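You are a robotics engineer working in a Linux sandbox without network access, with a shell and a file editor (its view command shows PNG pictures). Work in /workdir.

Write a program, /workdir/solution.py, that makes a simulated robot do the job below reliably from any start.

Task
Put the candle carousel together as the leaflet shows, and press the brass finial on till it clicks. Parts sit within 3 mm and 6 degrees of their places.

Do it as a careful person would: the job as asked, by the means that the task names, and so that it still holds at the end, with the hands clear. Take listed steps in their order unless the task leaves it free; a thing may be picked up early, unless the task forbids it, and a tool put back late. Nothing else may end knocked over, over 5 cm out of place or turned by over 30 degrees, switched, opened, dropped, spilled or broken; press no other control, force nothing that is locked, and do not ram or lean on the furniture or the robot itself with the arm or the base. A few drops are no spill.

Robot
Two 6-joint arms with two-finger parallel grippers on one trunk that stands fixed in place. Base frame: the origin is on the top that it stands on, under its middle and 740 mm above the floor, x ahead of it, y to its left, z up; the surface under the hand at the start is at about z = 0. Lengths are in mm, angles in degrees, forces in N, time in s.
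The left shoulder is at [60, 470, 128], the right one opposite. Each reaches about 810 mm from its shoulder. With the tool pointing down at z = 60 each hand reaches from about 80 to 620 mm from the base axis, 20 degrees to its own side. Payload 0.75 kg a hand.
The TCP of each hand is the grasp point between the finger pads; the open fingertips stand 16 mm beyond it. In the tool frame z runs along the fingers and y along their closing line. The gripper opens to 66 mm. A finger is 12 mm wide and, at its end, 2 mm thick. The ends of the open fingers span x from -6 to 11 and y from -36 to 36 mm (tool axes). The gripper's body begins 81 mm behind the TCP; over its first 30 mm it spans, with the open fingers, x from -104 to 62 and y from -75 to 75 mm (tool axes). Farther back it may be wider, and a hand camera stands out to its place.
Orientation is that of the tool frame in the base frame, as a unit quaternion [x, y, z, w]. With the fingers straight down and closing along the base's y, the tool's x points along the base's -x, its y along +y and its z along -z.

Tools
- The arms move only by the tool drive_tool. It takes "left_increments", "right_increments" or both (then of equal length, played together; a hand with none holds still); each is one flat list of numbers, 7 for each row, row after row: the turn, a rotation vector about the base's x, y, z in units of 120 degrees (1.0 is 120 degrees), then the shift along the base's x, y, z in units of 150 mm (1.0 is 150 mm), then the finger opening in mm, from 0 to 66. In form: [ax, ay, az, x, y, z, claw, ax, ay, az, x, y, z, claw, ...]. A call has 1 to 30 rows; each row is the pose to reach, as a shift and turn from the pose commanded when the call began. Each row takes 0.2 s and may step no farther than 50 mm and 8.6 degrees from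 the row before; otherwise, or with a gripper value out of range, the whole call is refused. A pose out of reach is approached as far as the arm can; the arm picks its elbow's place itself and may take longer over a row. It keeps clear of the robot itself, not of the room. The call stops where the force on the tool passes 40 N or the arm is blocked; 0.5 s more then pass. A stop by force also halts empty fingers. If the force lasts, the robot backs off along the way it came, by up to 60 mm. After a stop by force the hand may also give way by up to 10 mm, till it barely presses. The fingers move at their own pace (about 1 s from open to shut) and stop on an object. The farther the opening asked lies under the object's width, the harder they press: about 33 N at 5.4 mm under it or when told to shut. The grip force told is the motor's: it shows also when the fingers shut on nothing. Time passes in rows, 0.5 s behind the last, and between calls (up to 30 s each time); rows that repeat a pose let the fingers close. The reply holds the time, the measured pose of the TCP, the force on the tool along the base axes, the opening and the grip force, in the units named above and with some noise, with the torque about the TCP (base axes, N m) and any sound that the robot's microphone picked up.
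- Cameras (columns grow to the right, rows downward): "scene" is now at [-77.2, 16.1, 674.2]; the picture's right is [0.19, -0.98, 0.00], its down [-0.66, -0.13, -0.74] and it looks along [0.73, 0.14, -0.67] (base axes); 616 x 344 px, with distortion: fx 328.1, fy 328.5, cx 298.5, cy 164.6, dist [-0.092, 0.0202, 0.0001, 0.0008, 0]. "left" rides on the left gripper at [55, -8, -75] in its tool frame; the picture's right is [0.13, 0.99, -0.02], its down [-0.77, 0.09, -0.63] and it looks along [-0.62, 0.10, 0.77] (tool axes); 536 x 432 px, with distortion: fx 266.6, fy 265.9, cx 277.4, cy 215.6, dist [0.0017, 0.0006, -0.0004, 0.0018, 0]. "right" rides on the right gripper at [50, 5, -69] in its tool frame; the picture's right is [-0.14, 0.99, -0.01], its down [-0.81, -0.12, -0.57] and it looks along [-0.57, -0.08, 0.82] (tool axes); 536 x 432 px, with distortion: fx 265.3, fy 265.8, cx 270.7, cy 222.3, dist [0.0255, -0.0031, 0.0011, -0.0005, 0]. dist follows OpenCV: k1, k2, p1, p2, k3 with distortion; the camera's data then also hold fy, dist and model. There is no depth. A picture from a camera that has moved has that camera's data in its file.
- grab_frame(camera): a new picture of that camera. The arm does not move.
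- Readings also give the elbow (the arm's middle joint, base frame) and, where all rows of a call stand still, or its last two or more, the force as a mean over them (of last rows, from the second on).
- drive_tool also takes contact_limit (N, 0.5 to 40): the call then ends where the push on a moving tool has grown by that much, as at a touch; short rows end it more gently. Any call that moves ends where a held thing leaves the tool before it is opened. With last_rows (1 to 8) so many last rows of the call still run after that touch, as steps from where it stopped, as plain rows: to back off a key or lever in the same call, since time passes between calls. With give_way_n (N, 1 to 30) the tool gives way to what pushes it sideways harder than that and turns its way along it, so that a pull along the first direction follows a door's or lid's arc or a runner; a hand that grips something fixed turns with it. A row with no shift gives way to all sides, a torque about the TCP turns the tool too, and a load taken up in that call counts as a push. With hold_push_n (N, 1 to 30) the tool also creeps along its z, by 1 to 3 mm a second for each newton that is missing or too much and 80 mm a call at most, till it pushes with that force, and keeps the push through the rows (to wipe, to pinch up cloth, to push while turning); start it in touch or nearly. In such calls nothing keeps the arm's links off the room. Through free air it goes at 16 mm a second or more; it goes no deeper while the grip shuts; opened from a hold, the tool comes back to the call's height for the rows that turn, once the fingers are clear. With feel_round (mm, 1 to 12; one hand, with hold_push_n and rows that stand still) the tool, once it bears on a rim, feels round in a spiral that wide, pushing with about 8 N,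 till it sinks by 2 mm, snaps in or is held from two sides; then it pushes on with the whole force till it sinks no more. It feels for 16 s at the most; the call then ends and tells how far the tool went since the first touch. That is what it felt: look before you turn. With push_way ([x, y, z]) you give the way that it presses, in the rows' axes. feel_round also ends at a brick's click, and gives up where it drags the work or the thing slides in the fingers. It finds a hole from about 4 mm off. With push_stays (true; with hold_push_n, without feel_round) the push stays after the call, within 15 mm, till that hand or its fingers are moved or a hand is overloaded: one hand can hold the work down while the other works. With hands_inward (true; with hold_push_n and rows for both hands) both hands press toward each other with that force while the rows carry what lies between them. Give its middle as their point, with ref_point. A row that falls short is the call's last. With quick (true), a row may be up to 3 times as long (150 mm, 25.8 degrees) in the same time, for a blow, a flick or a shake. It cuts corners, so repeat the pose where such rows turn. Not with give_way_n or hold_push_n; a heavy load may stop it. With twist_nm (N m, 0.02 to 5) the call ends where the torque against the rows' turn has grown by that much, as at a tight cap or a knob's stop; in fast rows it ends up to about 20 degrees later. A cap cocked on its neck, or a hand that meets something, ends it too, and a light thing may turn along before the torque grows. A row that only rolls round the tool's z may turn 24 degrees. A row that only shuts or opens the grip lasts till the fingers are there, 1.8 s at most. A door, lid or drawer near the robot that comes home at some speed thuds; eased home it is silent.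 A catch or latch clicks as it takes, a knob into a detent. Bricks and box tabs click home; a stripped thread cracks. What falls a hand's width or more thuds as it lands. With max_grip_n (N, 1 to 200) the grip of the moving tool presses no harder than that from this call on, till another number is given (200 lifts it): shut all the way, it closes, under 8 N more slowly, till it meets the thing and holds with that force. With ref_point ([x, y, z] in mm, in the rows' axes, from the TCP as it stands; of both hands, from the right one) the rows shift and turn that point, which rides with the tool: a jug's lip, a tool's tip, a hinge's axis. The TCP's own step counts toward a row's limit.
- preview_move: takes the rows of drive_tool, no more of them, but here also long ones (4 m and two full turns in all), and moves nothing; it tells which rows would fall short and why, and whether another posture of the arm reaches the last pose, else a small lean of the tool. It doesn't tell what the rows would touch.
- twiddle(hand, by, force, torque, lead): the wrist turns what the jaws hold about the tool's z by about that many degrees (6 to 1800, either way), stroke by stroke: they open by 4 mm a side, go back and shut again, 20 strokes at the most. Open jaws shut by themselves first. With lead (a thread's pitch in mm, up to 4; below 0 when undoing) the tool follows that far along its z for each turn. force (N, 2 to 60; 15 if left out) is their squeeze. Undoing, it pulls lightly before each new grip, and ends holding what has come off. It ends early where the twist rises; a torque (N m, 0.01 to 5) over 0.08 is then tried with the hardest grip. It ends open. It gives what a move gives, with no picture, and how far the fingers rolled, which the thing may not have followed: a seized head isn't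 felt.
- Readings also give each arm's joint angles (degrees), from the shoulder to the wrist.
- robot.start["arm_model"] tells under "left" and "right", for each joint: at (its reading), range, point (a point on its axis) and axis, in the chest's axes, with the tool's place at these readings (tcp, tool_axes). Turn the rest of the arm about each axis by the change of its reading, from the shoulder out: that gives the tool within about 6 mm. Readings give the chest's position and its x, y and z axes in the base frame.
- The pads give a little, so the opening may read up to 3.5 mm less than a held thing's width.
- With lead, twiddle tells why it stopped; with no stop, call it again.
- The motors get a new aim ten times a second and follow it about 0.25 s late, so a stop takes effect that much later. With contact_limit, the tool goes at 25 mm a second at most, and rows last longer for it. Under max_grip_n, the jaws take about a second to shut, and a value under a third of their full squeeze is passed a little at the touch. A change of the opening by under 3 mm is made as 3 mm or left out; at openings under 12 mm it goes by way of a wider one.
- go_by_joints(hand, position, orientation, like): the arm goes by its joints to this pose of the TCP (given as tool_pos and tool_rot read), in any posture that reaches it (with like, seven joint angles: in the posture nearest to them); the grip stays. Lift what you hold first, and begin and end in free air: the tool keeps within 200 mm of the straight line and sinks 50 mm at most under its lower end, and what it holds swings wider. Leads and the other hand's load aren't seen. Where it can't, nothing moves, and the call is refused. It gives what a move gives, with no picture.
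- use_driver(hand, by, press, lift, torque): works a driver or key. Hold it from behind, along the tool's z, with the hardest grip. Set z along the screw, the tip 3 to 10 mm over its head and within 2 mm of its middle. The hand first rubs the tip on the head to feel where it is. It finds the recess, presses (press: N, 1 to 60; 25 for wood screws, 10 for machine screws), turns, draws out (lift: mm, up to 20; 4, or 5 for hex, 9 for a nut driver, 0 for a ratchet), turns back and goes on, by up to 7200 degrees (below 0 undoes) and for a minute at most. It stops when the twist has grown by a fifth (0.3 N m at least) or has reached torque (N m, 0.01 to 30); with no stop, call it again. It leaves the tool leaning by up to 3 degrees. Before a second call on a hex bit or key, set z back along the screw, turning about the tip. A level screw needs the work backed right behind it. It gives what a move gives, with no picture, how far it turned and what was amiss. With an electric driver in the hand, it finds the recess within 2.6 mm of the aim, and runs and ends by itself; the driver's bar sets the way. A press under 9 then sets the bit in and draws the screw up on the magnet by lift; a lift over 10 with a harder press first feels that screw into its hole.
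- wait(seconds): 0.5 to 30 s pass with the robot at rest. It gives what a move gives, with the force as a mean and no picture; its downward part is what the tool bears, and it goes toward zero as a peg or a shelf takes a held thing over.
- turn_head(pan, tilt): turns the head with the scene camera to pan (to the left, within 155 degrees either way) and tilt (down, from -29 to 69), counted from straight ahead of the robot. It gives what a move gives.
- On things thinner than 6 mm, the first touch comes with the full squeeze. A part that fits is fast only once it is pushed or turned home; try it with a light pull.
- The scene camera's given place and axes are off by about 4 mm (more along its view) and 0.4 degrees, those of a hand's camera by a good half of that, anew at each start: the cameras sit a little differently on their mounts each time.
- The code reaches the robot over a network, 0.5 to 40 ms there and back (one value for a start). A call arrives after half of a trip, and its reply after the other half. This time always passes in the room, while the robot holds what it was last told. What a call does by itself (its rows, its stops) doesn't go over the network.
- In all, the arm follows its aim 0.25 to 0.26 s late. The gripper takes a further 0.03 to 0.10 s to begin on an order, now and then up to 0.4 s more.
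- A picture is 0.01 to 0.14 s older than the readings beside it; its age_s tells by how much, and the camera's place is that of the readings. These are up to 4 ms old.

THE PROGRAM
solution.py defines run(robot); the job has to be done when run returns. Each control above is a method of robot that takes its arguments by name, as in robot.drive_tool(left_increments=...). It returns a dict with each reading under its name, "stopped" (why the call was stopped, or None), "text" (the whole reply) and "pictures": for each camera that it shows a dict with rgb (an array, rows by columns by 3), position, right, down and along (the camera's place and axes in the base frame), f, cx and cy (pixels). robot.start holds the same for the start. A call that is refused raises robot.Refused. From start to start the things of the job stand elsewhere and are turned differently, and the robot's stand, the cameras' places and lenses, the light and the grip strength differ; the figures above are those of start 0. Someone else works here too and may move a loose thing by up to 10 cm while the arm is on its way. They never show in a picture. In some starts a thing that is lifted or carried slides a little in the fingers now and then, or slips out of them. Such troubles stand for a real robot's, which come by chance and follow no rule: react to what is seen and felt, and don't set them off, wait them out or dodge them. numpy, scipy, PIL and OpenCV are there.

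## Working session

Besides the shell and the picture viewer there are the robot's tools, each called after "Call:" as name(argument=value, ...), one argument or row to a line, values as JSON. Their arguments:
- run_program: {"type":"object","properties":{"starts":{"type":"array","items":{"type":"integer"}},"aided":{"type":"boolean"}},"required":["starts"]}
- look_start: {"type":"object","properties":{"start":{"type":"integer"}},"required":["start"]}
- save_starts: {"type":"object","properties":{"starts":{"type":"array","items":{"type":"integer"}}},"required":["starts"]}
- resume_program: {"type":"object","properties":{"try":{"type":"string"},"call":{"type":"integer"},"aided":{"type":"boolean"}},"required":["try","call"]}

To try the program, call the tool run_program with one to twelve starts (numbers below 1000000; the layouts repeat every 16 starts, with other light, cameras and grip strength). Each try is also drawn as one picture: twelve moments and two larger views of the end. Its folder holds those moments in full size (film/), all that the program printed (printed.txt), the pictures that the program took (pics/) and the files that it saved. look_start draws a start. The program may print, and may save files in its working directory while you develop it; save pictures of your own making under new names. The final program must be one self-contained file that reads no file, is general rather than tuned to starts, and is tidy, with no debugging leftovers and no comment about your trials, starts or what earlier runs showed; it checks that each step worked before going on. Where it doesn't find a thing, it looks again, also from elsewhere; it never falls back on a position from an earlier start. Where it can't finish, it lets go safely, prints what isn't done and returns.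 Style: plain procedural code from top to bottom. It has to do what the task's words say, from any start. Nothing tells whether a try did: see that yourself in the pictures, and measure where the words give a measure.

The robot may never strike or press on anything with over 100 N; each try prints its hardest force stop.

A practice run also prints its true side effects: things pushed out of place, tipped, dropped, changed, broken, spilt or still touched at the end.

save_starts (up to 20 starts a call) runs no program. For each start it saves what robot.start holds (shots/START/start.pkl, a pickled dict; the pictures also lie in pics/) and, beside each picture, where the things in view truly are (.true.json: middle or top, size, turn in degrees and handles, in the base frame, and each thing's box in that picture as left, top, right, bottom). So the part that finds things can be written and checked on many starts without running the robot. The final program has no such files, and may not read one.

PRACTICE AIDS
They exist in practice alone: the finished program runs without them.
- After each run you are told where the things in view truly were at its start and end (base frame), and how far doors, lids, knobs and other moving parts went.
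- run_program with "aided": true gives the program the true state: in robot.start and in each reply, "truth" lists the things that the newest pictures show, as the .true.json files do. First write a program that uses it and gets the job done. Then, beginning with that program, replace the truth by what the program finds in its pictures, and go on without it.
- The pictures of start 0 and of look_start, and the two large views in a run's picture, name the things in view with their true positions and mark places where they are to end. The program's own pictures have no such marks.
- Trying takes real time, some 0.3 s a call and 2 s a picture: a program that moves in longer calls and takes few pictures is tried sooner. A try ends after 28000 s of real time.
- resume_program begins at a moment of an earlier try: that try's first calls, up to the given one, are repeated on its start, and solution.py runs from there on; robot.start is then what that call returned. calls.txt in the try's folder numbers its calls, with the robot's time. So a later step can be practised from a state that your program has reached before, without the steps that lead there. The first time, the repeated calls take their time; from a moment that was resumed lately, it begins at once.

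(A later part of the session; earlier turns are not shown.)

```bash
cd /workdir && cat dev/src/70_room* dev/src/75_motion*
```

```text
# ---------------------------------------------------------------- keeping clear of things

ROOMY = 32  # the clearance that quick moves need
LEAFLET_BERTH = 1.06  # the elbows pass close by the leaflet's corners, so it counts as this much larger
FIST = np.array([(0, 0, -20, 45), (0, 35, -85, 45), (0, -35, -85, 45), (-65, 0, -120, 50), (0, 0, -160, 45)])


class Trouble(Exception):
    """A step did not go as planned."""


def partner(world, arm):
    return world.arms[arm is world.arms[0]]


def thinned(points, pitch):
    return points[np.unique((points / pitch).round() @ [1, 1e3, 1e6], return_index=True)[1]]


def part_balls(part):
    return np.insert(thinned(part.shape.skin, 10), 3, 1, 1)


def bulk_of(arm, hand=hand_balls):
    """The hand and what it holds, as balls in the tool's frame."""
    return np.vstack([hand(arm.gap)] + ([carried(arm.load.pose, part_balls(arm.load))] if arm.load else []))


def fist_of(arm):
    """The same in a few balls, to keep the arms apart."""
    return np.vstack([FIST] + ([carried(arm.load.pose, some(part_balls(arm.load), 24))] if arm.load else []))


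def surroundings(world, but=(), floor=0):
    """The things that stand about; unknown ones may reach up to the floor. Postures of the other arm go into room.company."""
    skipped = [*but, *(arm.load for arm in world.arms)]
    points = np.vstack([-1000 * Z] + [apply(place_of(body), body.shape.skin * (LEAFLET_BERTH if body.name == "leaflet" else 1))
                                      for body in world.bodies if body.known and body not in skipped])
    fine, coarse = (cKDTree(cloud, 48, balanced_tree=False) for cloud in (points, thinned(points, 7)))
    return Record(world=world, fine=fine, coarse=coarse, floor=floor, company=[])


def gaps(room, bulk, enough):
    """How far each ball is from the table and the things on it."""
    radii = bulk[..., 3]
    distances = bulk[..., 2] - place_of(room.world.table)[2, 3] - room.floor * (bulk[..., 0] > 220)
    for small, large, tree in ((0, 6, room.fine), (6, 14, room.coarse), (14, 50, room.coarse)):
        group = (radii > small) & (radii <= large)
        distances[group] = np.minimum(distances[group], tree.query(bulk[group][:, :3], distance_upper_bound=large + enough)[0])
    return np.minimum(distances - radii, enough)


def clearance(room, arm, joints, bulk):
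    """How far an arm is from everything, up to ROOMY, for any number of postures."""
    result, valid = np.full(joints.shape[:-1], -99.0), np.isfinite(joints).all(-1)
    result[valid] = gaps(room, arm_balls(arm, joints[valid], bulk), ROOMY).min(-1)
    ours, other = arm_balls(arm, joints[valid], fist_of(arm))[:, :, None], partner(room.world, arm)
    for stance in room.company:
        theirs = arm_balls(other, stance, fist_of(other))
        apart = norm(ours[..., :3] - theirs[:, :3], axis=-1) - ours[..., 3] - theirs[:, 3]
        result[valid] = np.minimum(result[valid], apart.min((1, 2)) - 15)
    return result


def bend_of(joints):
    return 1 if joints[4] > 0 else -1


def way_out(room, arm, joints, bulk):
    """The best straight way from a posture into the open: where it ends, and its tightest spot."""
    tool, lengths = tool_at(arm, joints), np.arange(7, 170, 7)
    back, home = -tool[:3, 2], unit((SHOULDERS[arm.name] - tool[:3, 3]) * [1, 1, 0])
    ways = unit([Z, Z + back, back, back * [1, 1, 0.3], 2 * Z + home, Z + home])
    paths = joints_for(arm, shift(ways[:, None] * lengths[:, None]) @ tool, bend_of(joints))
    smooth = abs(np.diff(paths, axis=1, prepend=np.broadcast_to(joints, (len(ways), 1, 6)))).max(2) < 15
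    paths[~(smooth & (leeway(paths) > min(0, leeway(joints) - 1)))] = np.nan
    free = clearance(room, arm, paths, bulk)
    tightest = np.minimum.accumulate(free, axis=1)
    merits = 25 * np.tanh(tightest / 6) + np.minimum(tightest, 14) + 0.6 * free - 0.03 * lengths
    best = np.unravel_index(merits.argmax(), merits.shape)
    return Record(joints=paths[best], tightest=tightest[best], free=free[best])


def route(room, arm, start, goal, bulk):
    """Postures to pass on the way from one posture to another, by the least detour that is free; loads stay over the table."""
    def tightest(a, b):
        return clearance(room, arm, np.linspace(a, b, int(abs(b - a) @ [0.5, 0.5, 0.4, 0.15, 0.2, 0.1]) + 2), bulk).min()

    def detour(height):
        stops = start + (goal - start) * np.sort(np.clip(random.uniform(-0.5, 1.5, (random.integers(1, 3), 6)), 0, 1), 0)
        stops[:, 1:3] -= random.uniform((0.2, -0.7), (1, 0.7), (len(stops), 2)) * height
        return np.vstack([start, np.clip(stops, LOWEST + 3, HIGHEST - 3), goal])

    def length(way):
        points = tool_at(arm, way)[:, :3, 3]
        overhang = np.maximum(0, 70 - room_on_table(room.world, points)).sum() if arm.load else 0
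        return norm(np.diff(points, axis=0), axis=1).sum() + 3 * overhang + 30 * len(way)

    random, wanted = room.world.random, min(tightest(start, start), tightest(goal, goal)) - 3
    best, stops = tightest(start, goal), [goal]
    for way in sorted(map(detour, np.geomspace(5, 60, 130)), key=length):
        if best < wanted and leeway(way[1:-1]).min() > -6 and (free := min(map(tightest, way, way[1:]))) > best:
            best, stops = free, way[1:]
    if best < min(12, wanted):
        raise Trouble(f"the {arm.name} arm has no free way")
    return stops


# ---------------------------------------------------------------- moving the arms
# Friction gives each joint some play: it follows its aim only once that leads by enough. Both the middle and the
# width of the play grow with the weight that the joint bears. Figures are in degrees and N m, one for each joint.

WEIGHTS = ((1, (20, 0, 200), 7.8), (2, (0, 0, 150), 7.4), (5, (-9, 0, -111), 8.3))  # link, where on it, N
SAG = np.array([0, 0.147, 0.11, 0.7, 0.2, 0])
PLAY, PLAY_BY_WEIGHT = np.array([0.15, 0.3, 0.5, 0.25, 0.25, 0.22]), np.array([0, 0.1, 0, 0, 0, 0])
DROOP = np.array([0, 0.32, 0, 0, 0, 0])
SCATTER = np.array([0.07, 0.11, 0.15, 0.15, 0.16, 0.14])
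STIFFNESS = np.array([2.5, 6, 6.5, 1.2, 3.7, 0.2])


def lag(arm, joints, sides):
    """How far the joints stand from their aims after moving up (side 1) or down (-1), or in the middle of their play (0)."""
    chain = frames(arm, joints)
    torques = sum(-weight / 1000 * levers(arm, joints, apply(chain[..., j, :, :], np.array(at)))[..., 2, :] * (np.arange(6) <= j)
                  for j, at, weight in WEIGHTS)
    learnt = arm.lags[0] * (1 - sides) / 2 + arm.lags[1] * (1 + sides) / 2
    return DROOP + SAG * torques - sides * (PLAY + PLAY_BY_WEIGHT * abs(torques)) + learnt


def aim_for(arm, joints, sides):
    return joints - arm.offsets - lag(arm, joints, sides)


def command(world, control, aims, **arguments):
    """Calls the robot, and keeps track of the arms' aims and of their loads."""
    reply = control(**arguments)
    take_readings(world, reply)
    halted = (reply["stopped"] or "commanded pose is now" in reply["text"]
              or any(abs(arm.reading - aim).max() > 25 for arm, aim in aims))
    for arm, aim in aims:
        arm.aim = arm.reading if halted else aim
    for arm in world.arms:
        if arm.load and arm.gap < arm.held_gap / 3:
            lost, arm.load = arm.load, None
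            forget(world, lost)
            raise Trouble(f"the {lost.name} slipped out of the fingers")
    if halted:
        raise Trouble(f"a move stopped short: {reply['stopped']}")
    if "leant on" in reply["text"]:
        raise Trouble("an arm touched something")


def swing(world, arm, joints):
    """A quick move through open space, with all joints turning evenly; in rows where the robot's own way is refused."""
    aim = aim_for(arm, joints, np.sign(joints - posture(arm)))
    tool = frames(arm, aim)[-1]
    try:
        command(world, world.robot.go_by_joints, [(arm, aim)], hand=arm.name, position=tool[:3, 3].tolist(),
                orientation=Rotation.from_matrix(tool[:3, :3]).as_quat().tolist(), like=np.insert(aim * arm.signs, 2, 0).tolist())
    except world.robot.Refused:
        note("REFUSED swing", posture(arm).round(), joints.round())  # DEV
        drive(world, arm, np.linspace(arm.aim, aim, int(abs(aim - arm.aim).max() / 3) + 2)[1:])
    note("swing", arm.name, joints.round(), "err", posture(arm) - joints)  # DEV


def play(world, tracks):
    """One call with a row for each aim, for one arm or for both."""
    options = {}
    for arm, aims in tracks:
        start, tools = frames(arm, arm.aim)[-1], frames(arm, aims)[:, -1]
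        turns = Rotation.from_matrix(tools[:, :3, :3] @ start[:3, :3].T).as_rotvec(degrees=True)
        rows = np.c_[turns / 120, (tools[:, :3, 3] - start[:3, 3]) / 150, np.full(len(aims), arm.claw)]
        options[arm.name + "_increments"] = rows.round(7).ravel().tolist()
    command(world, world.robot.drive_tool, [(arm, aims[-1]) for arm, aims in tracks], **options)


def drive(world, arm, aims):
    """Plays any number of aims; long steps are cut up."""
    tools = frames(arm, [arm.aim, *aims])[:, -1]
    strides = [max(norm(d[:3]) / 45, norm(d[3:]) / DEG / 8) for d in map(untwist, inverse(tools[:-1]) @ tools[1:])]
    aims = np.vstack([np.linspace(a, b, int(stride) + 2)[1:] for a, b, stride in zip([arm.aim, *aims], aims, strides)])
    for batch in np.array_split(aims, (len(aims) + 29) // 30):
        play(world, [(arm, batch)])


def set_claw(world, arm, opening):
    arm.claw = float(min(opening, 66))
    drive(world, arm, [arm.aim] * 2)


def follow(world, arm, path, freely=True):
    """Leads the joints along postures; those that are to stay rest in the middle of their play. Free moves teach the lags."""
    start = posture(arm)
    path = np.vstack([start, path])
    sides = np.sign(np.diff(path, axis=0)) * (np.ptp(path, axis=0) > 0.02)
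    aims = aim_for(arm, path[1:], sides)
    drive(world, arm, [aim_for(arm, start, 0.7 * sides[0]), *aims, aims[-1]])
    note("motion", arm.name, start, path[-1], posture(arm), sides[-1], arm.reading - arm.aim, len(path), freely)  # DEV
    if freely:
        stuck = (posture(arm) - start) * sides[-1] < 0.03
        surprise = np.clip(posture(arm) - path[-1] - 0.1 * stuck * sides[-1], -0.5, 0.5)
        arm.lags = np.clip(arm.lags + 0.25 * surprise * (sides[-1] == [[-1], [1]]), -0.8, 0.8)


def glide(world, arm, goal, pace=8, freely=True):
    """Moves the tool straight to a pose, by so many millimetres a row."""
    tool = place_of(arm.hand)
    way = untwist(inverse(tool) @ goal)
    rows = int(max(norm(way[:3]), norm(way[3:]) * 150) / pace) + 1
    path = joints_for(arm, tool @ twist(np.linspace(0 * way, way, rows + 1)[1:]), bend_of(posture(arm)))
    if leeway(path).min() < -5 or abs(np.diff([posture(arm), *path], axis=0)).max() > 30:
        raise Trouble(f"a pose is out of the {arm.name} arm's reach")
    follow(world, arm, path, freely)
    note("glide", arm.name, (goal[:3, 3] - tool[:3, 3]).round(), "err", place_of(arm.hand)[:3, 3] - goal[:3, 3], "F", world.reply[arm.name + "_contact_force"])  # DEV


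def line_up(world, arm, goal, tip, within):
    """Brings a point that rides with the tool closely to its place, each time with the few joints that serve best."""
    weights = 1 / errors((within, within, 1.5), 1.0)
    for count in range(14):
        tool = place_of(arm.hand)
        if arm.lift > 9.5:  # it bears on something
            goal = shift(Z * (apply(tool, tip) - apply(goal, tip) + 1.6)) @ goal
        miss = np.r_[apply(goal, tip) - apply(tool, tip), untwist(goal @ inverse(tool))[3:]] * weights
        if max(norm(miss[:2]), abs(miss[2]), norm(miss[3:])) < 1:
            break
        J = weights[:, None] * levers(arm, posture(arm), apply(tool, tip)) * DEG
        choices = np.array(list(product((0, 1), repeat=6))[1:])
        steps = np.linalg.pinv(J * choices[:, None]) @ miss
        costs = ((steps @ J.T - miss) ** 2).sum(1) + 0.3 * choices @ ((J * SCATTER) ** 2).sum(0)
        follow(world, arm, posture(arm) + steps[costs.argmin()])
    note("line_up", count, miss[:3] / weights[:3])  # DEV


def press(world, arm, point, force):
    """Leans on what is under the point with about that force, by giving each joint its share of it."""
    torques = force @ levers(arm, posture(arm), point)[:3] / 1000
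    follow(world, arm, posture(arm) + np.outer((0.5, 1), torques / STIFFNESS), freely=False)


def back_out(world, arm):
    """Leaves a tight spot on a straight way; fingers that aren't to carry anything open first."""
    if not arm.load and not arm.claw:
        set_claw(world, arm, arm.gap + 14)
    room = surroundings(world)
    if clearance(room, arm, posture(arm)[None], bulk_of(arm))[0] < ROOMY - 8:
        room.company = [posture(partner(world, arm))]
        way = way_out(room, arm, posture(arm), bulk_of(arm))
        if np.isfinite(way.joints).all():
            glide(world, arm, tool_at(arm, way.joints))


def travel(world, arm, joints, floor=0):
    """Goes to a posture in the open, round whatever is in the way."""
    if abs(joints - posture(arm)).max() > 0.5:
        back_out(world, arm)
        room = surroundings(world, floor=floor)
        room.company = [posture(partner(world, arm))]
        for stop in route(room, arm, posture(arm), joints, bulk_of(arm)):
            swing(world, arm, stop)


def open_hand(world, arm, opening=66):
    """Sets the fingers of an empty hand, where they have room for it."""
    if not arm.load and arm.claw != opening:
        back_out(world, arm)
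        set_claw(world, arm, opening)


def park(world, arm):
    travel(world, arm, solve(arm, shift(SHOULDERS[arm.name] + [270, 0, 160]) @ pointing(0, 20)))
    open_hand(world, arm)
```

```bash
cd /workdir && cat dev/src/85_plans* 
```

```text
# ---------------------------------------------------------------- planning how to take a part and where to put it

# For each part: its width between the pads, the turns that leave it alike, and the spots (x, z) to take it by, the best first.
ROUND = range(0, 360, 10)
HOLDS = {"spindle": (9.6, (0, 180), ((0, 70), (0, 100))), "toadstool": (27.8, ROUND, ((0, 38.6),)),
         "tree": (26, ROUND, ((0, 22), (0, 37))), "pillar": (17.6, ROUND, ((0, 64.5), (0, 113))),
         "candle": (14.1, ROUND, ((0, 42), (0, 56))), "cross": (22, (0, 90, 180, 270), ((30, 5), (46, 5))),
         "hub": (53, ROUND, ((0, 10),)), "vane": (11.4, (0,), ((14, 6.5), (28, 6.5), (42, 6.5))),
         "finial": (21.4, ROUND, ((0, 25.6),))}
FLAT_SIDES = {"vane": [1, 2], "cross": [1]}  # their own axes along which the parts that aren't round get clamped
PAD = np.array([3, 0, 8.5])  # the spot between the fingers that holds a part, in the tool's frame
RISES = (0, 3.5, 5.5)


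def width_of(world, name):
    return HOLDS[name][0] * world.size


def spots_of(world, name):
    return np.insert(HOLDS[name][2], 1, 0, 1) * world.size


def room_in_hand(world, name, tools):
    """How far a part stays from all of the hand but the pads, for tool poses in the part's frame."""
    hand = hand_balls(width_of(world, name))
    hand = carried(tools, hand[hand[:, 2] < -20])
    return (cKDTree(world.shapes[name].skin).query(hand[..., :3], distance_upper_bound=50)[0] - hand[..., 3]).min(1)


def grips(world, name):
    """The proper ways to hold a part: the tool's poses in the part's frame, and what speaks against each."""
    spots = spots_of(world, name)
    courses = range(0, 180, 15) if name == "spindle" else (0,) if HOLDS[name][1] is ROUND else (0, 180)
    spot, course, tilt, roll = np.array(list(product(range(len(spots)), courses, range(0, 130, 6), (0, 180)))).T
    tools = shift(spots[spot]) @ pointing(course, tilt, roll) @ shift(-PAD)
    free = room_in_hand(world, name, tools)
    costs = 0.5 * spot + 0.6 * (roll > 0) + (np.maximum(0, tilt - 40) / 25) ** 2 + np.exp(-free / 2)
    return Record(tools=tools[free > 0.5], costs=costs[free > 0.5])


def stations(room, arm, tools, opening, lift):
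    """How awkward it is to stand at each of the tool poses and to rise from there, and the postures for it."""
    low, high = (np.stack([joints_for(arm, shift(Z * z) @ tools, bend) for bend in (1, -1)]) for z in (0, lift))
    ease = np.minimum(leeway(low), leeway(high))
    costs = 4 * np.exp(-ease / 3) + (low[..., 3] / 130) ** 2 + (abs(high - low).max(-1) / 30) ** 2
    costs = np.where(ease > 1, costs, np.inf)
    low, high = (np.where((costs[0] <= costs[1])[..., None], *joints) for joints in (low, high))
    costs = costs.min(0)
    for joints in (low, high):
        valid = np.isfinite(costs)
        bulk = arm_balls(arm, joints[valid], hand_balls(min(66, opening)))
        free = gaps(room, bulk, 14)
        crowding = (bulk[..., 3] / 8 * (np.exp(-free / 4) - np.exp(-14 / 4))).sum(1)
        costs[valid] += np.where(free.min(1) > 0, crowding, np.inf)
    return costs, low


def best_stations(world, room, arm, name, pose, tools, lift, rises=(0,)):
    """For each grip, the best of the part's like turns to stand at: its cost, the part's pose and the posture.

    A thin part that lies flat is taken as if it lay higher by one of the rises, which keeps the fingertips off the table."""
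    rises, yaws = np.array(list(product(rises, HOLDS[name][1]))).T
    poses = shift(np.outer(rises, Z)) @ pose @ turn(Z, yaws)
    costs, joints = stations(room, arm, poses[:, None] @ tools, width_of(world, name) + 12, lift)
    costs += 0.2 * rises[:, None] ** 2
    best = costs.argmin(0), np.arange(len(tools))
    return Record(costs=costs[best], poses=poses[best[0]], joints=joints[best])


def free_seats(world, name, table):
    """The seats in which, as far as is known, nothing stands."""
    taken = np.array([-1000 * Z] + [place_of(part)[:3, 3] for part in world.parts
                                    if (part.seat if table is HOMES else part.known and part.parent.name != "hand")])
    free = [seat for seat in seats(world, name, table) if norm(taken - seat_pose(seat)[:3, 3], axis=1).min() > 4]
    if name == "spindle":  # its two holes are to lie side by side before the arm that brings the figures
        for seat in free:
            seat.pose = seat.pose @ turn(Z, 90 + heading(apply(inverse(seat_pose(seat)), SHOULDERS["left"])))
    return free


def gate_over(room, arm, joints, seat, bulk):
    """The way from the open to just above a seat, if there is one."""
    hover = joints_for(arm, shift(Z * (seat.depth + 12)) @ tool_at(arm, joints), bend_of(joints))
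    gate = way_out(room, arm, hover, bulk)
    return gate if gate.tightest > 1 and gate.free > 12 else None


def proper_picks(world, arm, parts):
    """Picks whose grip also serves in a free seat."""
    name = parts[0].name
    held, homes, room = grips(world, name), free_seats(world, name, HOMES), surroundings(world)
    goals = [best_stations(world, room, arm, name, seat_pose(seat), held.tools, seat.depth + 12) for seat in homes]
    for part in parts:
        pick = best_stations(world, surroundings(world, [part]), arm, name, place_of(part), held.tools, 25, RISES)
        whim = part.setbacks * 2 * world.random.uniform(0.5, 1.5, len(held.tools))
        for seat, goal in zip(homes, goals):
            costs = pick.costs + held.costs + goal.costs + whim
            for i in np.argsort(costs)[:4]:
                yield Record(cost=costs[i], part=part, arm=arm, joints=pick.joints[i], seat=seat, goal=goal.joints[i],
                             grip=inverse(place_of(part)) @ pick.poses[i] @ held.tools[i])


def rough_picks(world, arm, parts):
    """Picks that serve only to lay a part down in a better way; the fingers may close on it askew."""
    random, count = world.random, 80000
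    for part in parts:
        poses, spots = place_of(part) @ turn(Z, random.choice(HOLDS[part.name][1], count)), spots_of(world, part.name)
        spots = spots[0] + np.outer(random.uniform(-0.3, 1, count), spots[-1] - spots[0])
        course, tilt, roll, rise = random.uniform((-90, 0, -110, 0), (90, 75, 110, RISES[-1]), (count, 4)).T
        tools = (shift((poses @ shift(spots))[:, :3, 3] + np.outer(rise, Z))
                 @ pointing(course + heading(middle_of(part) - SHOULDERS[arm.name]), tilt, roll) @ shift(-PAD))
        closing = abs(inverse(poses) @ tools)[:, :3, 1]
        skews = np.arcsin(closing[:, 0 if part.name in FLAT_SIDES else 2]) / DEG
        if part.name in FLAT_SIDES:
            skews = np.hypot(0.8 * skews, 0.6 * np.arccos(closing[:, FLAT_SIDES[part.name]].max(1)) / DEG)
        usable = np.nonzero((skews < 55) & (leeway(joints_for(arm, tools, 1)) > 1))[0]
        usable = usable[np.argsort(skews[usable] * random.random(len(usable)))[:2500]]
        costs, joints = stations(surroundings(world, [part]), arm, tools[usable], width_of(world, part.name) + 18, 20)
        costs += (skews[usable] / 13) ** 2 + 0.2 * rise[usable] ** 2 + part.setbacks * 2 * random.uniform(0.5, 1.5, len(costs))
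        for i in np.argsort(costs)[:60]:
            yield Record(cost=costs[i], part=part, arm=arm, joints=joints[i], seat=None,
                         grip=inverse(place_of(part)) @ tools[usable[i]])


def plan_pick(world, name):
    """Chooses a part, an arm, a grip, how wide to open the fingers and the way in. Parts that can hardly be reached go first."""
    def options(picks, parts):
        return sorted((pick for arm in world.arms for pick in picks(world, arm, parts) if np.isfinite(pick.cost)),
                      key=lambda pick: pick.cost)

    def first_open(picks):
        for pick in picks:
            loaded = np.vstack([hand_balls(width_of(world, name)), carried(inverse(pick.grip), part_balls(pick.part))])
            if pick.seat and not gate_over(surroundings(world, [pick.part]), pick.arm, pick.goal, pick.seat, loaded + [0, 0, 0, 1]):
                continue
            for spare, needed in ((26, 2.3), (18, 1), (12, 1), (26, 0), (18, 0), (12, 0)):
                pick.opening = min(66, width_of(world, name) + spare)
                hand = hand_balls(pick.opening)
                pick.gate = way_out(room, pick.arm, pick.joints, hand)
                if min(pick.gate.tightest, *clearance(room, pick.arm, pick.joints[None], hand)) > needed and pick.gate.free > 12:
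                    return pick

    room, parts = surroundings(world), loose(world, name)
    proper = options(proper_picks, parts)
    remote = [part for part in parts if not any(pick.part is part for pick in proper)
              and min(norm(middle_of(part) - shoulder) for shoulder in SHOULDERS.values()) > 660]
    if pick := first_open(options(rough_picks, remote) + proper) or first_open(options(rough_picks, parts)):
        return pick
    for part in parts:
        part.setbacks += 1
        forget(world, part)
    raise Trouble(f"no grip reaches the {name}")


def resting_places(world, arm):
    """Free spots on the arm's side of the table, as seats without depth. A part that the grip lets only lean is left to tip over."""
    part, random, count = arm.load, world.random, 40000
    leans = np.maximum(0, random.uniform(-40, 130, count))
    spots = random.uniform((270, -60, 0), (680, 560, 0), (count, 3)) * np.sign(SHOULDERS[arm.name])
    poses = (shift(spots) @ turn(Z, random.uniform(0, 360, count)) @ turn(X, leans) @ turn(Z, random.uniform(0, 360, count))
             @ RESTS[part.name][0] @ turn(Z, random.choice(HOLDS[part.name][1], count)))
    poses[:, 2, 3] = -(poses[:, 2, :3] @ part.shape.corners.T).min(1)
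    tools = place_of(world.table) @ poses @ inverse(part.pose)
    usable = (leeway(joints_for(arm, tools, 1)) > 4) & ((apply(tools, GRIPPER[:, :3])[..., 2] - GRIPPER[:, 3]).min(1) > 0)
    poses, leans = poses[usable], leans[usable]
    points = apply(poses, some(part.shape.skin, 20))
    free = surroundings(world).coarse.query(apply(place_of(world.table), points), distance_upper_bound=60)[0].min(1)
    usable = np.nonzero(np.minimum(free, room_on_table(world, points).min(1) - 40) > 25 + leans / 4)[0]
    return [Record(carrier=world.table, pose=poses[i], depth=0, lean=leans[i]) for i in usable[np.argsort(leans[usable])[:400]]]


def plan_place(world, arm):
    """Chooses where the held part goes: home if the grip allows it, else to a place from which another grip does."""
    part, room, homes = arm.load, surroundings(world), free_seats(world, arm.load.name, HOMES)

    def reachable(places):
        for seat in places:
            goal = best_stations(world, room, arm, part.name, seat_pose(seat), inverse(part.pose)[None], seat.depth + 12)
            seat.cost, seat.joints, seat.pose = goal.costs[0], goal.joints[0], inverse(place_of(seat.carrier)) @ goal.poses[0]
        return [seat for seat in places if np.isfinite(seat.cost)]

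    def first_open(options):
        for seat in sorted(options, key=lambda seat: seat.cost):
            seat.gate = gate_over(room, arm, seat.joints, seat, bulk_of(arm))
            if seat.gate:
                return seat

    if part.misses < 3 and (seat := first_open(reachable(homes))):
        return seat
    held = grips(world, part.name)
    finals = [held.costs + np.min([best_stations(world, room, other, part.name, seat_pose(seat), held.tools, seat.depth + 12).costs
                                   for seat in homes], 0, initial=30) for other in world.arms]
    options = reachable(resting_places(world, arm))
    for seat in options:
        seat.cost += seat.lean / 2 + (norm(seat.pose[:3, 3] - middle_of(part)) / 250) ** 2
    options = sorted(options, key=lambda seat: seat.cost)[:120]
    for seat in options:
        regrips = [best_stations(world, room, other, part.name, seat_pose(seat), held.tools[best], 25, RISES).costs + costs[best]
                   for other, costs in zip(world.arms, finals) for best in [np.argsort(costs)[:12]]]
        seat.cost += np.min(regrips, initial=60)
    if seat := first_open(options):
        return seat
    raise Trouble(f"there is no place for the {part.name}")


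def plan_sweep(world, teams, opening, riders, motion):
    """Chooses a team of arms, each with one of its tool poses, to lead the riders through most of a motion of the first."""
    room, fixed, hand = surroundings(world), surroundings(world, riders), hand_balls(opening)

    def best_way(arm, tools, sweep):
        costs, joints = stations(room, arm, tools, opening, 20)
        valid = np.isfinite(costs)
        costs[valid] += stations(fixed, arm, sweep[-1] @ tools[valid], opening, 20)[0]
        for i in np.argsort(costs)[:np.isfinite(costs).sum()]:
            path = joints_for(arm, sweep @ tools[i], bend_of(joints[i]))
            if leeway(path).min() > 1 and abs(np.diff(path, axis=0)).max() < 14:
                gate = way_out(room, arm, joints[i], hand)
                if min(gate.tightest, clearance(fixed, arm, path, hand).min()) > 1:
                    return Record(cost=costs[i], arm=arm, tool=tools[i], path=path, gate=gate)

    pivot, eased, plans = shift(place_of(riders[0])[:3, 3]), np.sin(np.linspace(0, 90, 29) * DEG) ** 2, []
    for share, team in product((1, 0.8, 0.65, 0.5, 0.35, 0.2), teams):
        sweep = pivot @ twist(np.outer(share * eased, motion)) @ inverse(pivot)
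        ways = [best_way(arm, tools, sweep) for arm, tools in team]
        if all(ways):
            plans.append(Record(cost=sum(way.cost + 3 / share for way in ways), ways=ways, sweep=sweep, opening=opening,
                                body=riders[0]))
    if not plans:
        raise Trouble(f"the arms cannot move the {riders[0].name}")
    return min(plans, key=lambda plan: plan.cost)


def plan_base_move(world, way, degrees):
    """Both hands take opposite cups from outside, under the candles."""
    course, tilt, height = np.array(list(product(range(145, 216, 7), range(22, 67, 4), (9.5, 11)))).T
    tools = [seat_pose(cup) @ shift(np.outer(height * world.size, Z)) @ pointing(course + heading(cup.pose[:3, 3]), tilt) @ shift(-PAD)
             for cup in seats(world, "candle", HOMES)]
    teams = [list(zip(world.arms, (tools[k], tools[k - 2]))) for k in range(4)]
    return plan_sweep(world, teams, 34, [world.bodies[0], *fitted(world)],
                      np.r_[way, 0, 0, np.clip(degrees + 4 * np.sign(degrees), -70, 70) * DEG])


def plan_hub_turn(world, degrees):
    """One hand goes astride a vane with open fingers; some of its way is lost in the play."""
    held, vanes = grips(world, "vane").tools, fitted(world, "vane")
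    spots = shift(apply(held, PAD))
    tools = np.vstack([place_of(vane) @ (spots @ shift(Z * 2) @ turn(Z, skew) @ inverse(spots) @ held)[spots[:, 0, 3] < 35]
                       for vane in vanes for skew in (0, -15, 15, -30, 30)])
    return plan_sweep(world, [[(arm, tools)] for arm in world.arms], 26, fitted(world, "hub") + vanes,
                      np.r_[0, 0, 0, 0, 0, (degrees + 10 * np.sign(degrees)) * DEG])


def way_to_better_place(world):
    """The free straight way that brings the base nearest to both arms, and how far it is from them before and after."""
    base = world.bodies[0]
    centre, room = place_of(base)[:3, 3], surroundings(world, [base, *fitted(world)])
    ways = np.array(list(product(range(-200, 41, 5), range(-120, 121, 5), [0.0])))
    free = room.fine.query(centre + 5 * Z + np.linspace(0 * ways, ways, 8))[0]
    ways = ways[free.min(0) >= min(base.shape.corners[:, 0].max() + 18, free[0, 0])]
    before, after = (np.max([norm((spots - shoulder)[..., :2], axis=-1) for shoulder in SHOULDERS.values()], 0)
                     for spots in (centre, centre + ways))
    best = (np.maximum(after, 590) + 0.1 * norm(ways, axis=1)).argmin()
    return ways[best], before, after[best]


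def turn_toward(world, arm, name, within):
    """The least turn of the carousel that brings a free seat so near to the side which the arm reaches best."""
    centre = place_of(world.bodies[0])[:3, 3]
    turns = [wrap(heading(SHOULDERS[arm.name] + 60 * X - centre) - heading(seat_pose(seat)[:3, 3] - place_of(seat.carrier)[:3, 3]))
             for seat in free_seats(world, name, HOMES)]
    least = min(turns, key=abs)
    return least - np.clip(least, -within, within)


def plan_preparation(world, name):
    """The move of the base or of the hub, if any, that is needed to bring a seat for that part within easy reach."""
    _, arm = min(((norm(middle_of(part) - SHOULDERS[arm.name]), arm) for part in loose(world, name) for arm in world.arms),
                 key=lambda pair: pair[0])
    held, room, degrees = grips(world, name), surroundings(world), 0
    if name in ("toadstool", "tree", "pillar", "candle") and not any(
            (best_stations(world, room, arm, name, seat_pose(seat), held.tools, seat.depth + 12).costs + held.costs).min() < 4
            for seat in free_seats(world, name, HOMES)):
        degrees = turn_toward(world, arm, name, 90 if name == "pillar" else 40)
    way, before, after = way_to_better_place(world)
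    if degrees or before > max(680, after + 25):
        return plan_base_move(world, way, degrees)
    if name == "vane" and fitted(world, "vane") and turn_toward(world, arm, name, 25):
        return plan_hub_turn(world, turn_toward(world, arm, name, 0))
```

```bash
cd /workdir && cat dev/src/90_task* 
```

```text
# ---------------------------------------------------------------- the steps of the job

def raised(pose, height):
    return shift(Z * height) @ pose


def make_way(world, arm, postures):
    """Parks the other arm if it is near any of the postures."""
    room, other = surroundings(world, world.bodies, floor=-500), partner(world, arm)
    room.company = [posture(other)]
    if clearance(room, arm, np.array(postures), FIST).min() < ROOMY:
        park(world, other)


def sight_of(world, arm, part, tool):
    """A picture of the part from the hand, which goes on toward the tool pose while its camera looks past the part."""
    for _ in range(5):
        view, way = take_view(world, arm), (place_of(arm.hand) - tool)[:3, 3]
        if len(showing(world, view, part)) > 25 or norm(way) < 25:
            break
        glide(world, arm, shift(0.6 * way) @ tool)
    return view


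def fetch(world, name):
    """Takes up a part of that name."""
    pick = plan_pick(world, name)
    arm, part, planned = pick.arm, pick.part, place_of(pick.part)
    note("PICK", name, arm.name, planned[:3, 3].round(), pick.cost, pick.joints.round(), "tilt", angle(pick.grip[:3, 2], -Z), apply(pick.grip, PAD), pick.opening, pick.gate.tightest, pick.gate.free)  # DEV
    tool, spot = planned @ pick.grip, apply(pick.grip, PAD)
    make_way(world, arm, [pick.gate.joints, pick.joints])
    open_hand(world, arm, pick.opening)
    travel(world, arm, pick.gate.joints)
    part.setbacks += 1
    for doubt, least in ((3, max(0.3, 0.45 - 0.03 * part.setbacks)), (1, 0.2)):
        loosen(world, part, doubt, doubt)
        if not track(world, part, [sight_of(world, arm, part, tool)], least):
            snapshot(world, "lost", world.views[-1:], part)  # DEV
            forget(world, part)
            raise Trouble(f"the {name} is not where it was")
        snapshot(world, "pick", world.views[-1:], part)  # DEV
        if norm(apply(place_of(part), spot) - apply(planned, spot)) > 9 or angle(place_of(part)[:3, 2], planned[:3, 2]) > 12:
            return
        goal = shift(apply(place_of(part), spot) - apply(planned, spot)) @ tool
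        if doubt > 1:
            glide(world, arm, shift(6 * unit(place_of(arm.hand)[:3, 3] - goal[:3, 3]) + 2 * Z) @ goal)
    glide(world, arm, raised(goal, 1), 4)
    line_up(world, arm, goal, PAD, 0.8)
    set_claw(world, arm, 0)
    note("gap", arm.gap, width_of(world, name))  # DEV
    if not width_of(world, name) / 2 < arm.gap < width_of(world, name) + (3 if pick.seat else 20):
        set_claw(world, arm, pick.opening)
        forget(world, part)
        raise Trouble(f"the fingers missed the {name}")
    attach(world, part, arm.hand)
    arm.load, arm.held_gap, part.seat, part.misses = part, arm.gap, None, 0
    glide(world, arm, raised(place_of(arm.hand), 22), 4, freely=False)
    back_out(world, arm)


def release(world, arm, carrier):
    if arm.load:
        attach(world, arm.load, carrier)
        loosen(world, arm.load, 1.5, 3)
        arm.load = None
    back_out(world, arm)


def look_at_work(world, arm):
    """Measures the held part and the carousel with both hands' cameras."""
    views = [take_view(world, each) for each in world.arms]
    track_carousel(world, views)
    found = track_load(world, arm, views)
    snapshot(world, "work", views, arm.load)  # DEV
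    if not found:
        raise Trouble(f"the {arm.load.name} is not seen in the hand")


def tool_for(arm, seat, height):
    """The tool's pose that holds the part so high over its seat; a round part is held from the side that was planned."""
    pose = seat_pose(seat) @ shift(Z * height)
    if HOLDS[arm.load.name][1] is ROUND:
        pose = pose @ turn(Z, heading((inverse(pose) @ tool_at(arm, seat.joints) @ arm.load.pose)[:3, 0]))
    tool = pose @ inverse(arm.load.pose)
    if norm(untwist(inverse(tool) @ tool_at(arm, seat.joints))[3:]) > 30 * DEG:
        raise Trouble(f"the {arm.load.name} or its seat has turned")
    return tool


def enter(world, arm, seat, mouth):
    """Lines the part up just over the mouth of its seat, and dips it in by the shoulder alone, which keeps it on its line."""
    part = arm.load
    for offset in (0 * Z, 0 * Z, *spokes(3) * 0.4, 0 * Z, *spokes(4) * 0.8):
        if abs(height_over(seat, part) - mouth - 5) > 2:
            glide(world, arm, tool_for(arm, seat, mouth + 5), 4)
        look_at_work(world, arm)
        joints = joints_for(arm, shift(offset) @ tool_for(arm, seat, mouth - 0.5), bend_of(posture(arm)))
        if not np.isfinite(joints).all():
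            break
        upward = np.eye(6)[1] / levers(arm, joints, place_of(part)[:3, 3])[2, 1] / DEG
        line_up(world, arm, tool_at(arm, joints + 4.5 * upward), part.pose[:3, 3], 0.3)
        for depth in (4, 6, 10) if part.name == "candle" else (4, 5.5):
            follow(world, arm, posture(arm) - np.outer((0.5, 1), upward * (height_over(seat, part) - mouth + depth)), freely=False)
            note("enter", offset, (inverse(seat_pose(seat)) @ place_of(part))[:3, 3] - Z * mouth, "F", world.reply[arm.name + "_contact_force"])  # DEV
            if height_over(seat, part) < mouth - 3:
                look_at_work(world, arm)
                note("entered", (inverse(seat_pose(seat)) @ place_of(part))[:3, 3] - Z * mouth, angle(seat_pose(seat)[:3, 2], place_of(part)[:3, 2]))  # DEV
                if height_over(seat, part) < mouth - 2:
                    return
                break
        glide(world, arm, raised(place_of(arm.hand), 6), 3, freely=False)
    raise Trouble(f"the {part.name} did not go into its seat")


def sink(world, arm, seat, height):
    """Slides the part down its seat's axis to that height."""
    tool = place_of(arm.hand)
    glide(world, arm, shift(seat_pose(seat)[:3, 2] * (height - height_over(seat, arm.load))) @ tool, 4, freely=False)


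def push_home(world, arm, seat):
    """Presses the held part harder and harder while it is seen to stand proud."""
    for force in (3, 6, 10, 13, 16):
        look_at_work(world, arm)
        note("sunk", (inverse(seat_pose(seat)) @ place_of(arm.load))[:3, 3], "F", world.reply[arm.name + "_contact_force"])  # DEV
        if height_over(seat, arm.load) < 1:
            break
        press(world, arm, place_of(arm.load)[:3, 3], -force * Z)
    press(world, arm, place_of(arm.load)[:3, 3], -1.5 * Z)


def press_till_click(world, arm, point, forces):
    for force in forces:
        if not world.clicked and arm.lift < 31:
            press(world, arm, point, -force * Z)
            note("pressed", force, place_of(arm.hand)[:3, 3] - point, "F", world.reply[arm.name + "_contact_force"], arm.gap)  # DEV
    press(world, arm, point, -1.5 * Z)


def click_on(world, arm, seat):
    """Presses the finial on: first as it is held, then from above with the fingertips, which cannot slide down it."""
    tool, crown = place_of(arm.hand), apply(place_of(arm.load), Z * 35.8 * world.size)
    tool = shift(crown - min(apply(tool, FINGERTIP), key=lambda corner: corner[2])) @ tool
    try:
        press_till_click(world, arm, crown, (8, 14, 20))
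        if not world.clicked:
            release(world, arm, seat.carrier)
            set_claw(world, arm, 8)
            glide(world, arm, raised(tool, 8))
            line_up(world, arm, raised(tool, 3), PAD, 0.5)
            glide(world, arm, raised(tool, -1.5), 3, freely=False)
            snapshot(world, "tips", [take_view(world, each) for each in world.arms], world.parts[-1])  # DEV
            press_till_click(world, arm, crown, (14, 20, 25, 30, 35))
            snapshot(world, "tips", [take_view(world, each) for each in world.arms], world.parts[-1])  # DEV
    finally:
        release(world, arm, seat.carrier)


def insert(world, arm, seat):
    """Puts the held part into its seat and pushes it home."""
    part = arm.load
    hover = joints_for(arm, tool_for(arm, seat, seat.depth + 5), bend_of(seat.joints))
    points = apply(seat_pose(seat) @ shift(Z * (seat.depth + 5)), np.vstack([some(part.shape.skin, 30), spokes(30) * 9]))
    watch(world, arm, [seat.gate.joints, seat.joints, hover], points, 170)
    track_carousel(world, [take_view(world, partner(world, arm))])
    travel(world, arm, seat.gate.joints)
    look_at_work(world, arm)
    glide(world, arm, tool_for(arm, seat, seat.depth + 12))
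    enter(world, arm, seat, seat.depth)
    if part.name == "cross":  # it goes on over the spindle's shoulder, then onto the pillars' pegs
        enter(world, arm, seat, 21.2 * world.size)
        enter(world, arm, seat, 12 * world.size)
    sink(world, arm, seat, -1.5)
    if part.name == "finial":
        click_on(world, arm, seat)
    else:
        push_home(world, arm, seat)


def deliver(world, arm):
    """Puts the held part in its place, or else lays it down for a better grip."""
    part = arm.load
    track_load(world, arm, [take_view(world, arm)])
    snapshot(world, "held", world.views[-1:], part)  # DEV
    seat = plan_place(world, arm)
    note("PLACE", part.name, seat.carrier.name, seat_pose(seat)[:3, 3].round(), seat.cost, seat.joints.round(), seat.gate.tightest, seat.gate.free)  # DEV
    part.misses += 1
    world.clicked = False
    if seat.depth:
        insert(world, arm, seat)
    else:
        make_way(world, arm, [seat.gate.joints, seat.joints])
        travel(world, arm, seat.gate.joints)
        glide(world, arm, tool_for(arm, seat, 12))
        sink(world, arm, seat, 0.5)
    release(world, arm, seat.carrier)
    views = [take_view(world, each) for each in (world.arms if seat.depth else [arm])]
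    if seat.depth:
        track_carousel(world, views)
    found = track(world, part, views, 0.25 if seat.depth else 0.7 * CLARITY[part.name])
    snapshot(world, "placed", views, part)  # DEV
    if not found:
        forget(world, part)
        raise Trouble(f"the {part.name} is not where it was put")
    if seat.depth:
        settle(world, part, views, 1.4 if part.name == "candle" and part.setbacks < 3 else 2)
    note("PLACED", part.name, bool(part.seat))  # DEV


def lead(world, plan):
    """Slides or turns the base, or turns the hub, as planned."""
    body, planned = plan.body, place_of(plan.body)
    note("TURN", body.name, heading(plan.sweep[-1][:3, 0]), (plan.sweep[-1] @ planned - planned)[:2, 3].round(), plan.cost, [(way.arm.name, way.path[0].round(), way.path[-1].round()) for way in plan.ways])  # DEV
    first = plan.ways[0]
    if body.name == "hub":
        watch(world, first.arm, [first.gate.joints, *first.path[::4]], apply(planned, spokes(24) * 80 + Z * 30), 220)
    else:
        make_way(world, first.arm, [first.gate.joints])
    for way in plan.ways:
        open_hand(world, way.arm, plan.opening)
        travel(world, way.arm, way.gate.joints)
    track_carousel(world, [take_view(world, arm) for arm in world.arms])
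    moved = place_of(body) @ inverse(planned)
    if any(norm((moved @ way.tool - way.tool)[:3, 3]) > 7 for way in plan.ways):
        return
    for way in plan.ways:
        glide(world, way.arm, moved @ way.tool, 6)
        line_up(world, way.arm, moved @ way.tool, PAD, 1)
    if body.name == "base":
        for arm in world.arms:
            set_claw(world, arm, 0)
        note("gap", [arm.gap for arm in world.arms])  # DEV
    try:
        if min(arm.gap for arm in world.arms) < 8:
            raise Trouble("the fingers missed a cup")
        play(world, [(way.arm, aim_for(way.arm, way.path + posture(way.arm) - way.path[0], np.sign(np.gradient(way.path, axis=0))))
                     for way in plan.ways])
        note("swept", [(posture(way.arm) - way.path[-1], world.reply[way.arm.name + "_contact_force"], way.arm.gap) for way in plan.ways])  # DEV
        body.pose = inverse(place_of(body.parent)) @ plan.sweep[-1] @ place_of(body)
    finally:
        for way in plan.ways:
            set_claw(world, way.arm, plan.opening)
    loosen(world, world.bodies[0], (5, 5, 0), (0, 0, 5))
    track_carousel(world, [take_view(world, arm) for arm in (*world.arms, None)])
    snapshot(world, "turned", world.views[-3:], body)  # DEV
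    note("led", untwist(inverse(plan.sweep[-1] @ planned) @ place_of(body)) / errors(1, 1))  # DEV
    for way in plan.ways:
        back_out(world, way.arm)


def due(world):
    """The name of the next part to be fitted, if any."""
    return next((part.name for part in world.parts if not part.seat), None)


def next_step(world, name):
    """Does the next thing that is needed to fit a part of that name."""
    if holding := [arm for arm in world.arms if arm.load]:
        deliver(world, holding[0])
    elif not loose(world, name):
        raise Trouble(f"the {name} was not found")
    elif plan := plan_preparation(world, name):
        lead(world, plan)
    else:
        fetch(world, name)


def clear_hands(world):
    for arm in (*world.arms, world.arms[0]):
        with suppress(Trouble, world.robot.Refused):
            park(world, arm)


def take_stock(world):
    """Looks the carousel over, and while something is missing, its likely places and then the whole table."""
    clear_hands(world)
    for count, hinted in ((4, True), (6, True), (15, False)):
        survey(world, count, [middle_of(world.bodies[0]), *likely_places(world)] if hinted else [])
        if all(body.known for body in world.bodies):
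            break


def get_bearings(robot):
    """Finds the arms' errors and all the things; begins anew if the base is moved meanwhile."""
    for attempt in range(5):
        world = new_world(robot, attempt)
        try:
            calibrate(world)
            survey(world, 15)
            return world
        except (Trouble, robot.Refused) as trouble:
            print(f"Starting over, as {trouble}.")
    clear_hands(world)


def assemble(world):
    """Works through the steps while they lead anywhere. Takes stock after every trouble, before the cross and at the end."""
    unsure, most, troubles = not all(body.known for body in world.bodies), 0, 0
    for _ in range(200):
        try:
            checkpoint(world)  # DEV
            if unsure:
                take_stock(world)
            name = due(world)
            if name is None:
                return
            next_step(world, name)
            unsure = due(world) != name and due(world) in ("cross", None)
        except (Trouble, world.robot.Refused) as trouble:
            print(f"Looking again, as {trouble}.")
            note("TROUBLE", trouble)  # DEV
            dump(world, "trouble")  # DEV
            unsure, troubles = True, troubles + 1
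            if troubles > 8:
                return
        if len(fitted(world)) > most:
            most, troubles = len(fitted(world)), 0


def run(robot):
    robot = watched(robot)  # DEV
    world = get_bearings(robot)
    if world is None:
        print("Nothing is done: the carousel's base was not found.")
        return
    assemble(world)
    for arm in world.arms * 2:
        if arm.load:
            arm.load.misses = 3
            with suppress(Trouble, robot.Refused):
                deliver(world, arm)
    clear_hands(world)
    note("END", [(p.name, height_over(p.seat, p).round(1), skew_in(p.seat, p).round(1)) for p in fitted(world)])  # DEV
    dump(world, "end")  # DEV
    missing = [part.name for part in world.parts if not part.seat]
    print(f"Not fitted: {', '.join(missing)}." if missing else "The carousel is complete, with the finial pressed home.")
```

```bash
cd /workdir && ls runs | tail -30 && cat dev/lg.py && grep -h "PLACE vane table\|PLACE .* table" runs/03[01]_start*/*.txt | head -5; ls runs/031_start164 | head -20
```

```text
027_start147
027_start153
027_start156
028_start134
028_start135
028_start156
029_start128
029_start129
029_start130
029_start131
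029_start132
029_start133
029_start134
029_start135
030_start148
030_start149
030_start150
030_start151
030_start155
030_start157
030_start160
030_start172
031_start163
031_start164
031_start165
031_start168
031_start170
031_start171
031_start176
031_start188
# lg.py RUN first last [exclude regex]: log lines
import sys,glob,re
d=glob.glob(f'/workdir/runs/{sys.argv[1]}')[0]; a,b=int(sys.argv[2]),int(sys.argv[3]); ex=sys.argv[4] if len(sys.argv)>4 else '$^'
for l in open(d+'/log.txt'):
    m=re.match(r'#(\d+) ',l)
    if m and a<=int(m[1])<=b and not re.search(ex,l): print(re.sub(r' +',' ',l.rstrip().replace('array',''))[:int(sys.argv[5]) if len(sys.argv)>5 else 190])
#777 PLACE vane table [334. 279.  21.] 8.17 [ -13.   34.  100.  -35.   96. -129.] 18.81 32.00
#1056 PLACE vane table [416. 381.  14.] 6.73 [-38.  18. 118.  45.  62. -82.] 18.55 32.00
#1705 PLACE finial table [ 339. -545.    5.] 48.46 [-14.  32.  97.  -2.  93.   2.] 20.02 32.00
#735 PLACE vane table [531. 419.  20.] 7.93 [  16.   41.   87.  -56.   82. -119.] 18.64 32.00
#386 PLACE pillar table [ 339. -452.    2.] 7.74 [ 19.  -8. 144.   1.  42.  65.] 19.39 32.00
calls.txt
film
film.png
log.txt
motion.pkl
pics
printed.txt
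replies.pkl
snaps.pkl
solution.py
world_0055_survey.pkl
world_0067_survey.pkl
world_0081_survey.pkl
world_0118_survey.pkl
world_0598_trouble.pkl
world_0611_survey.pkl
world_0625_survey.pkl
world_0657_survey.pkl
world_0727_survey.pkl
world_0867_trouble.pkl
```

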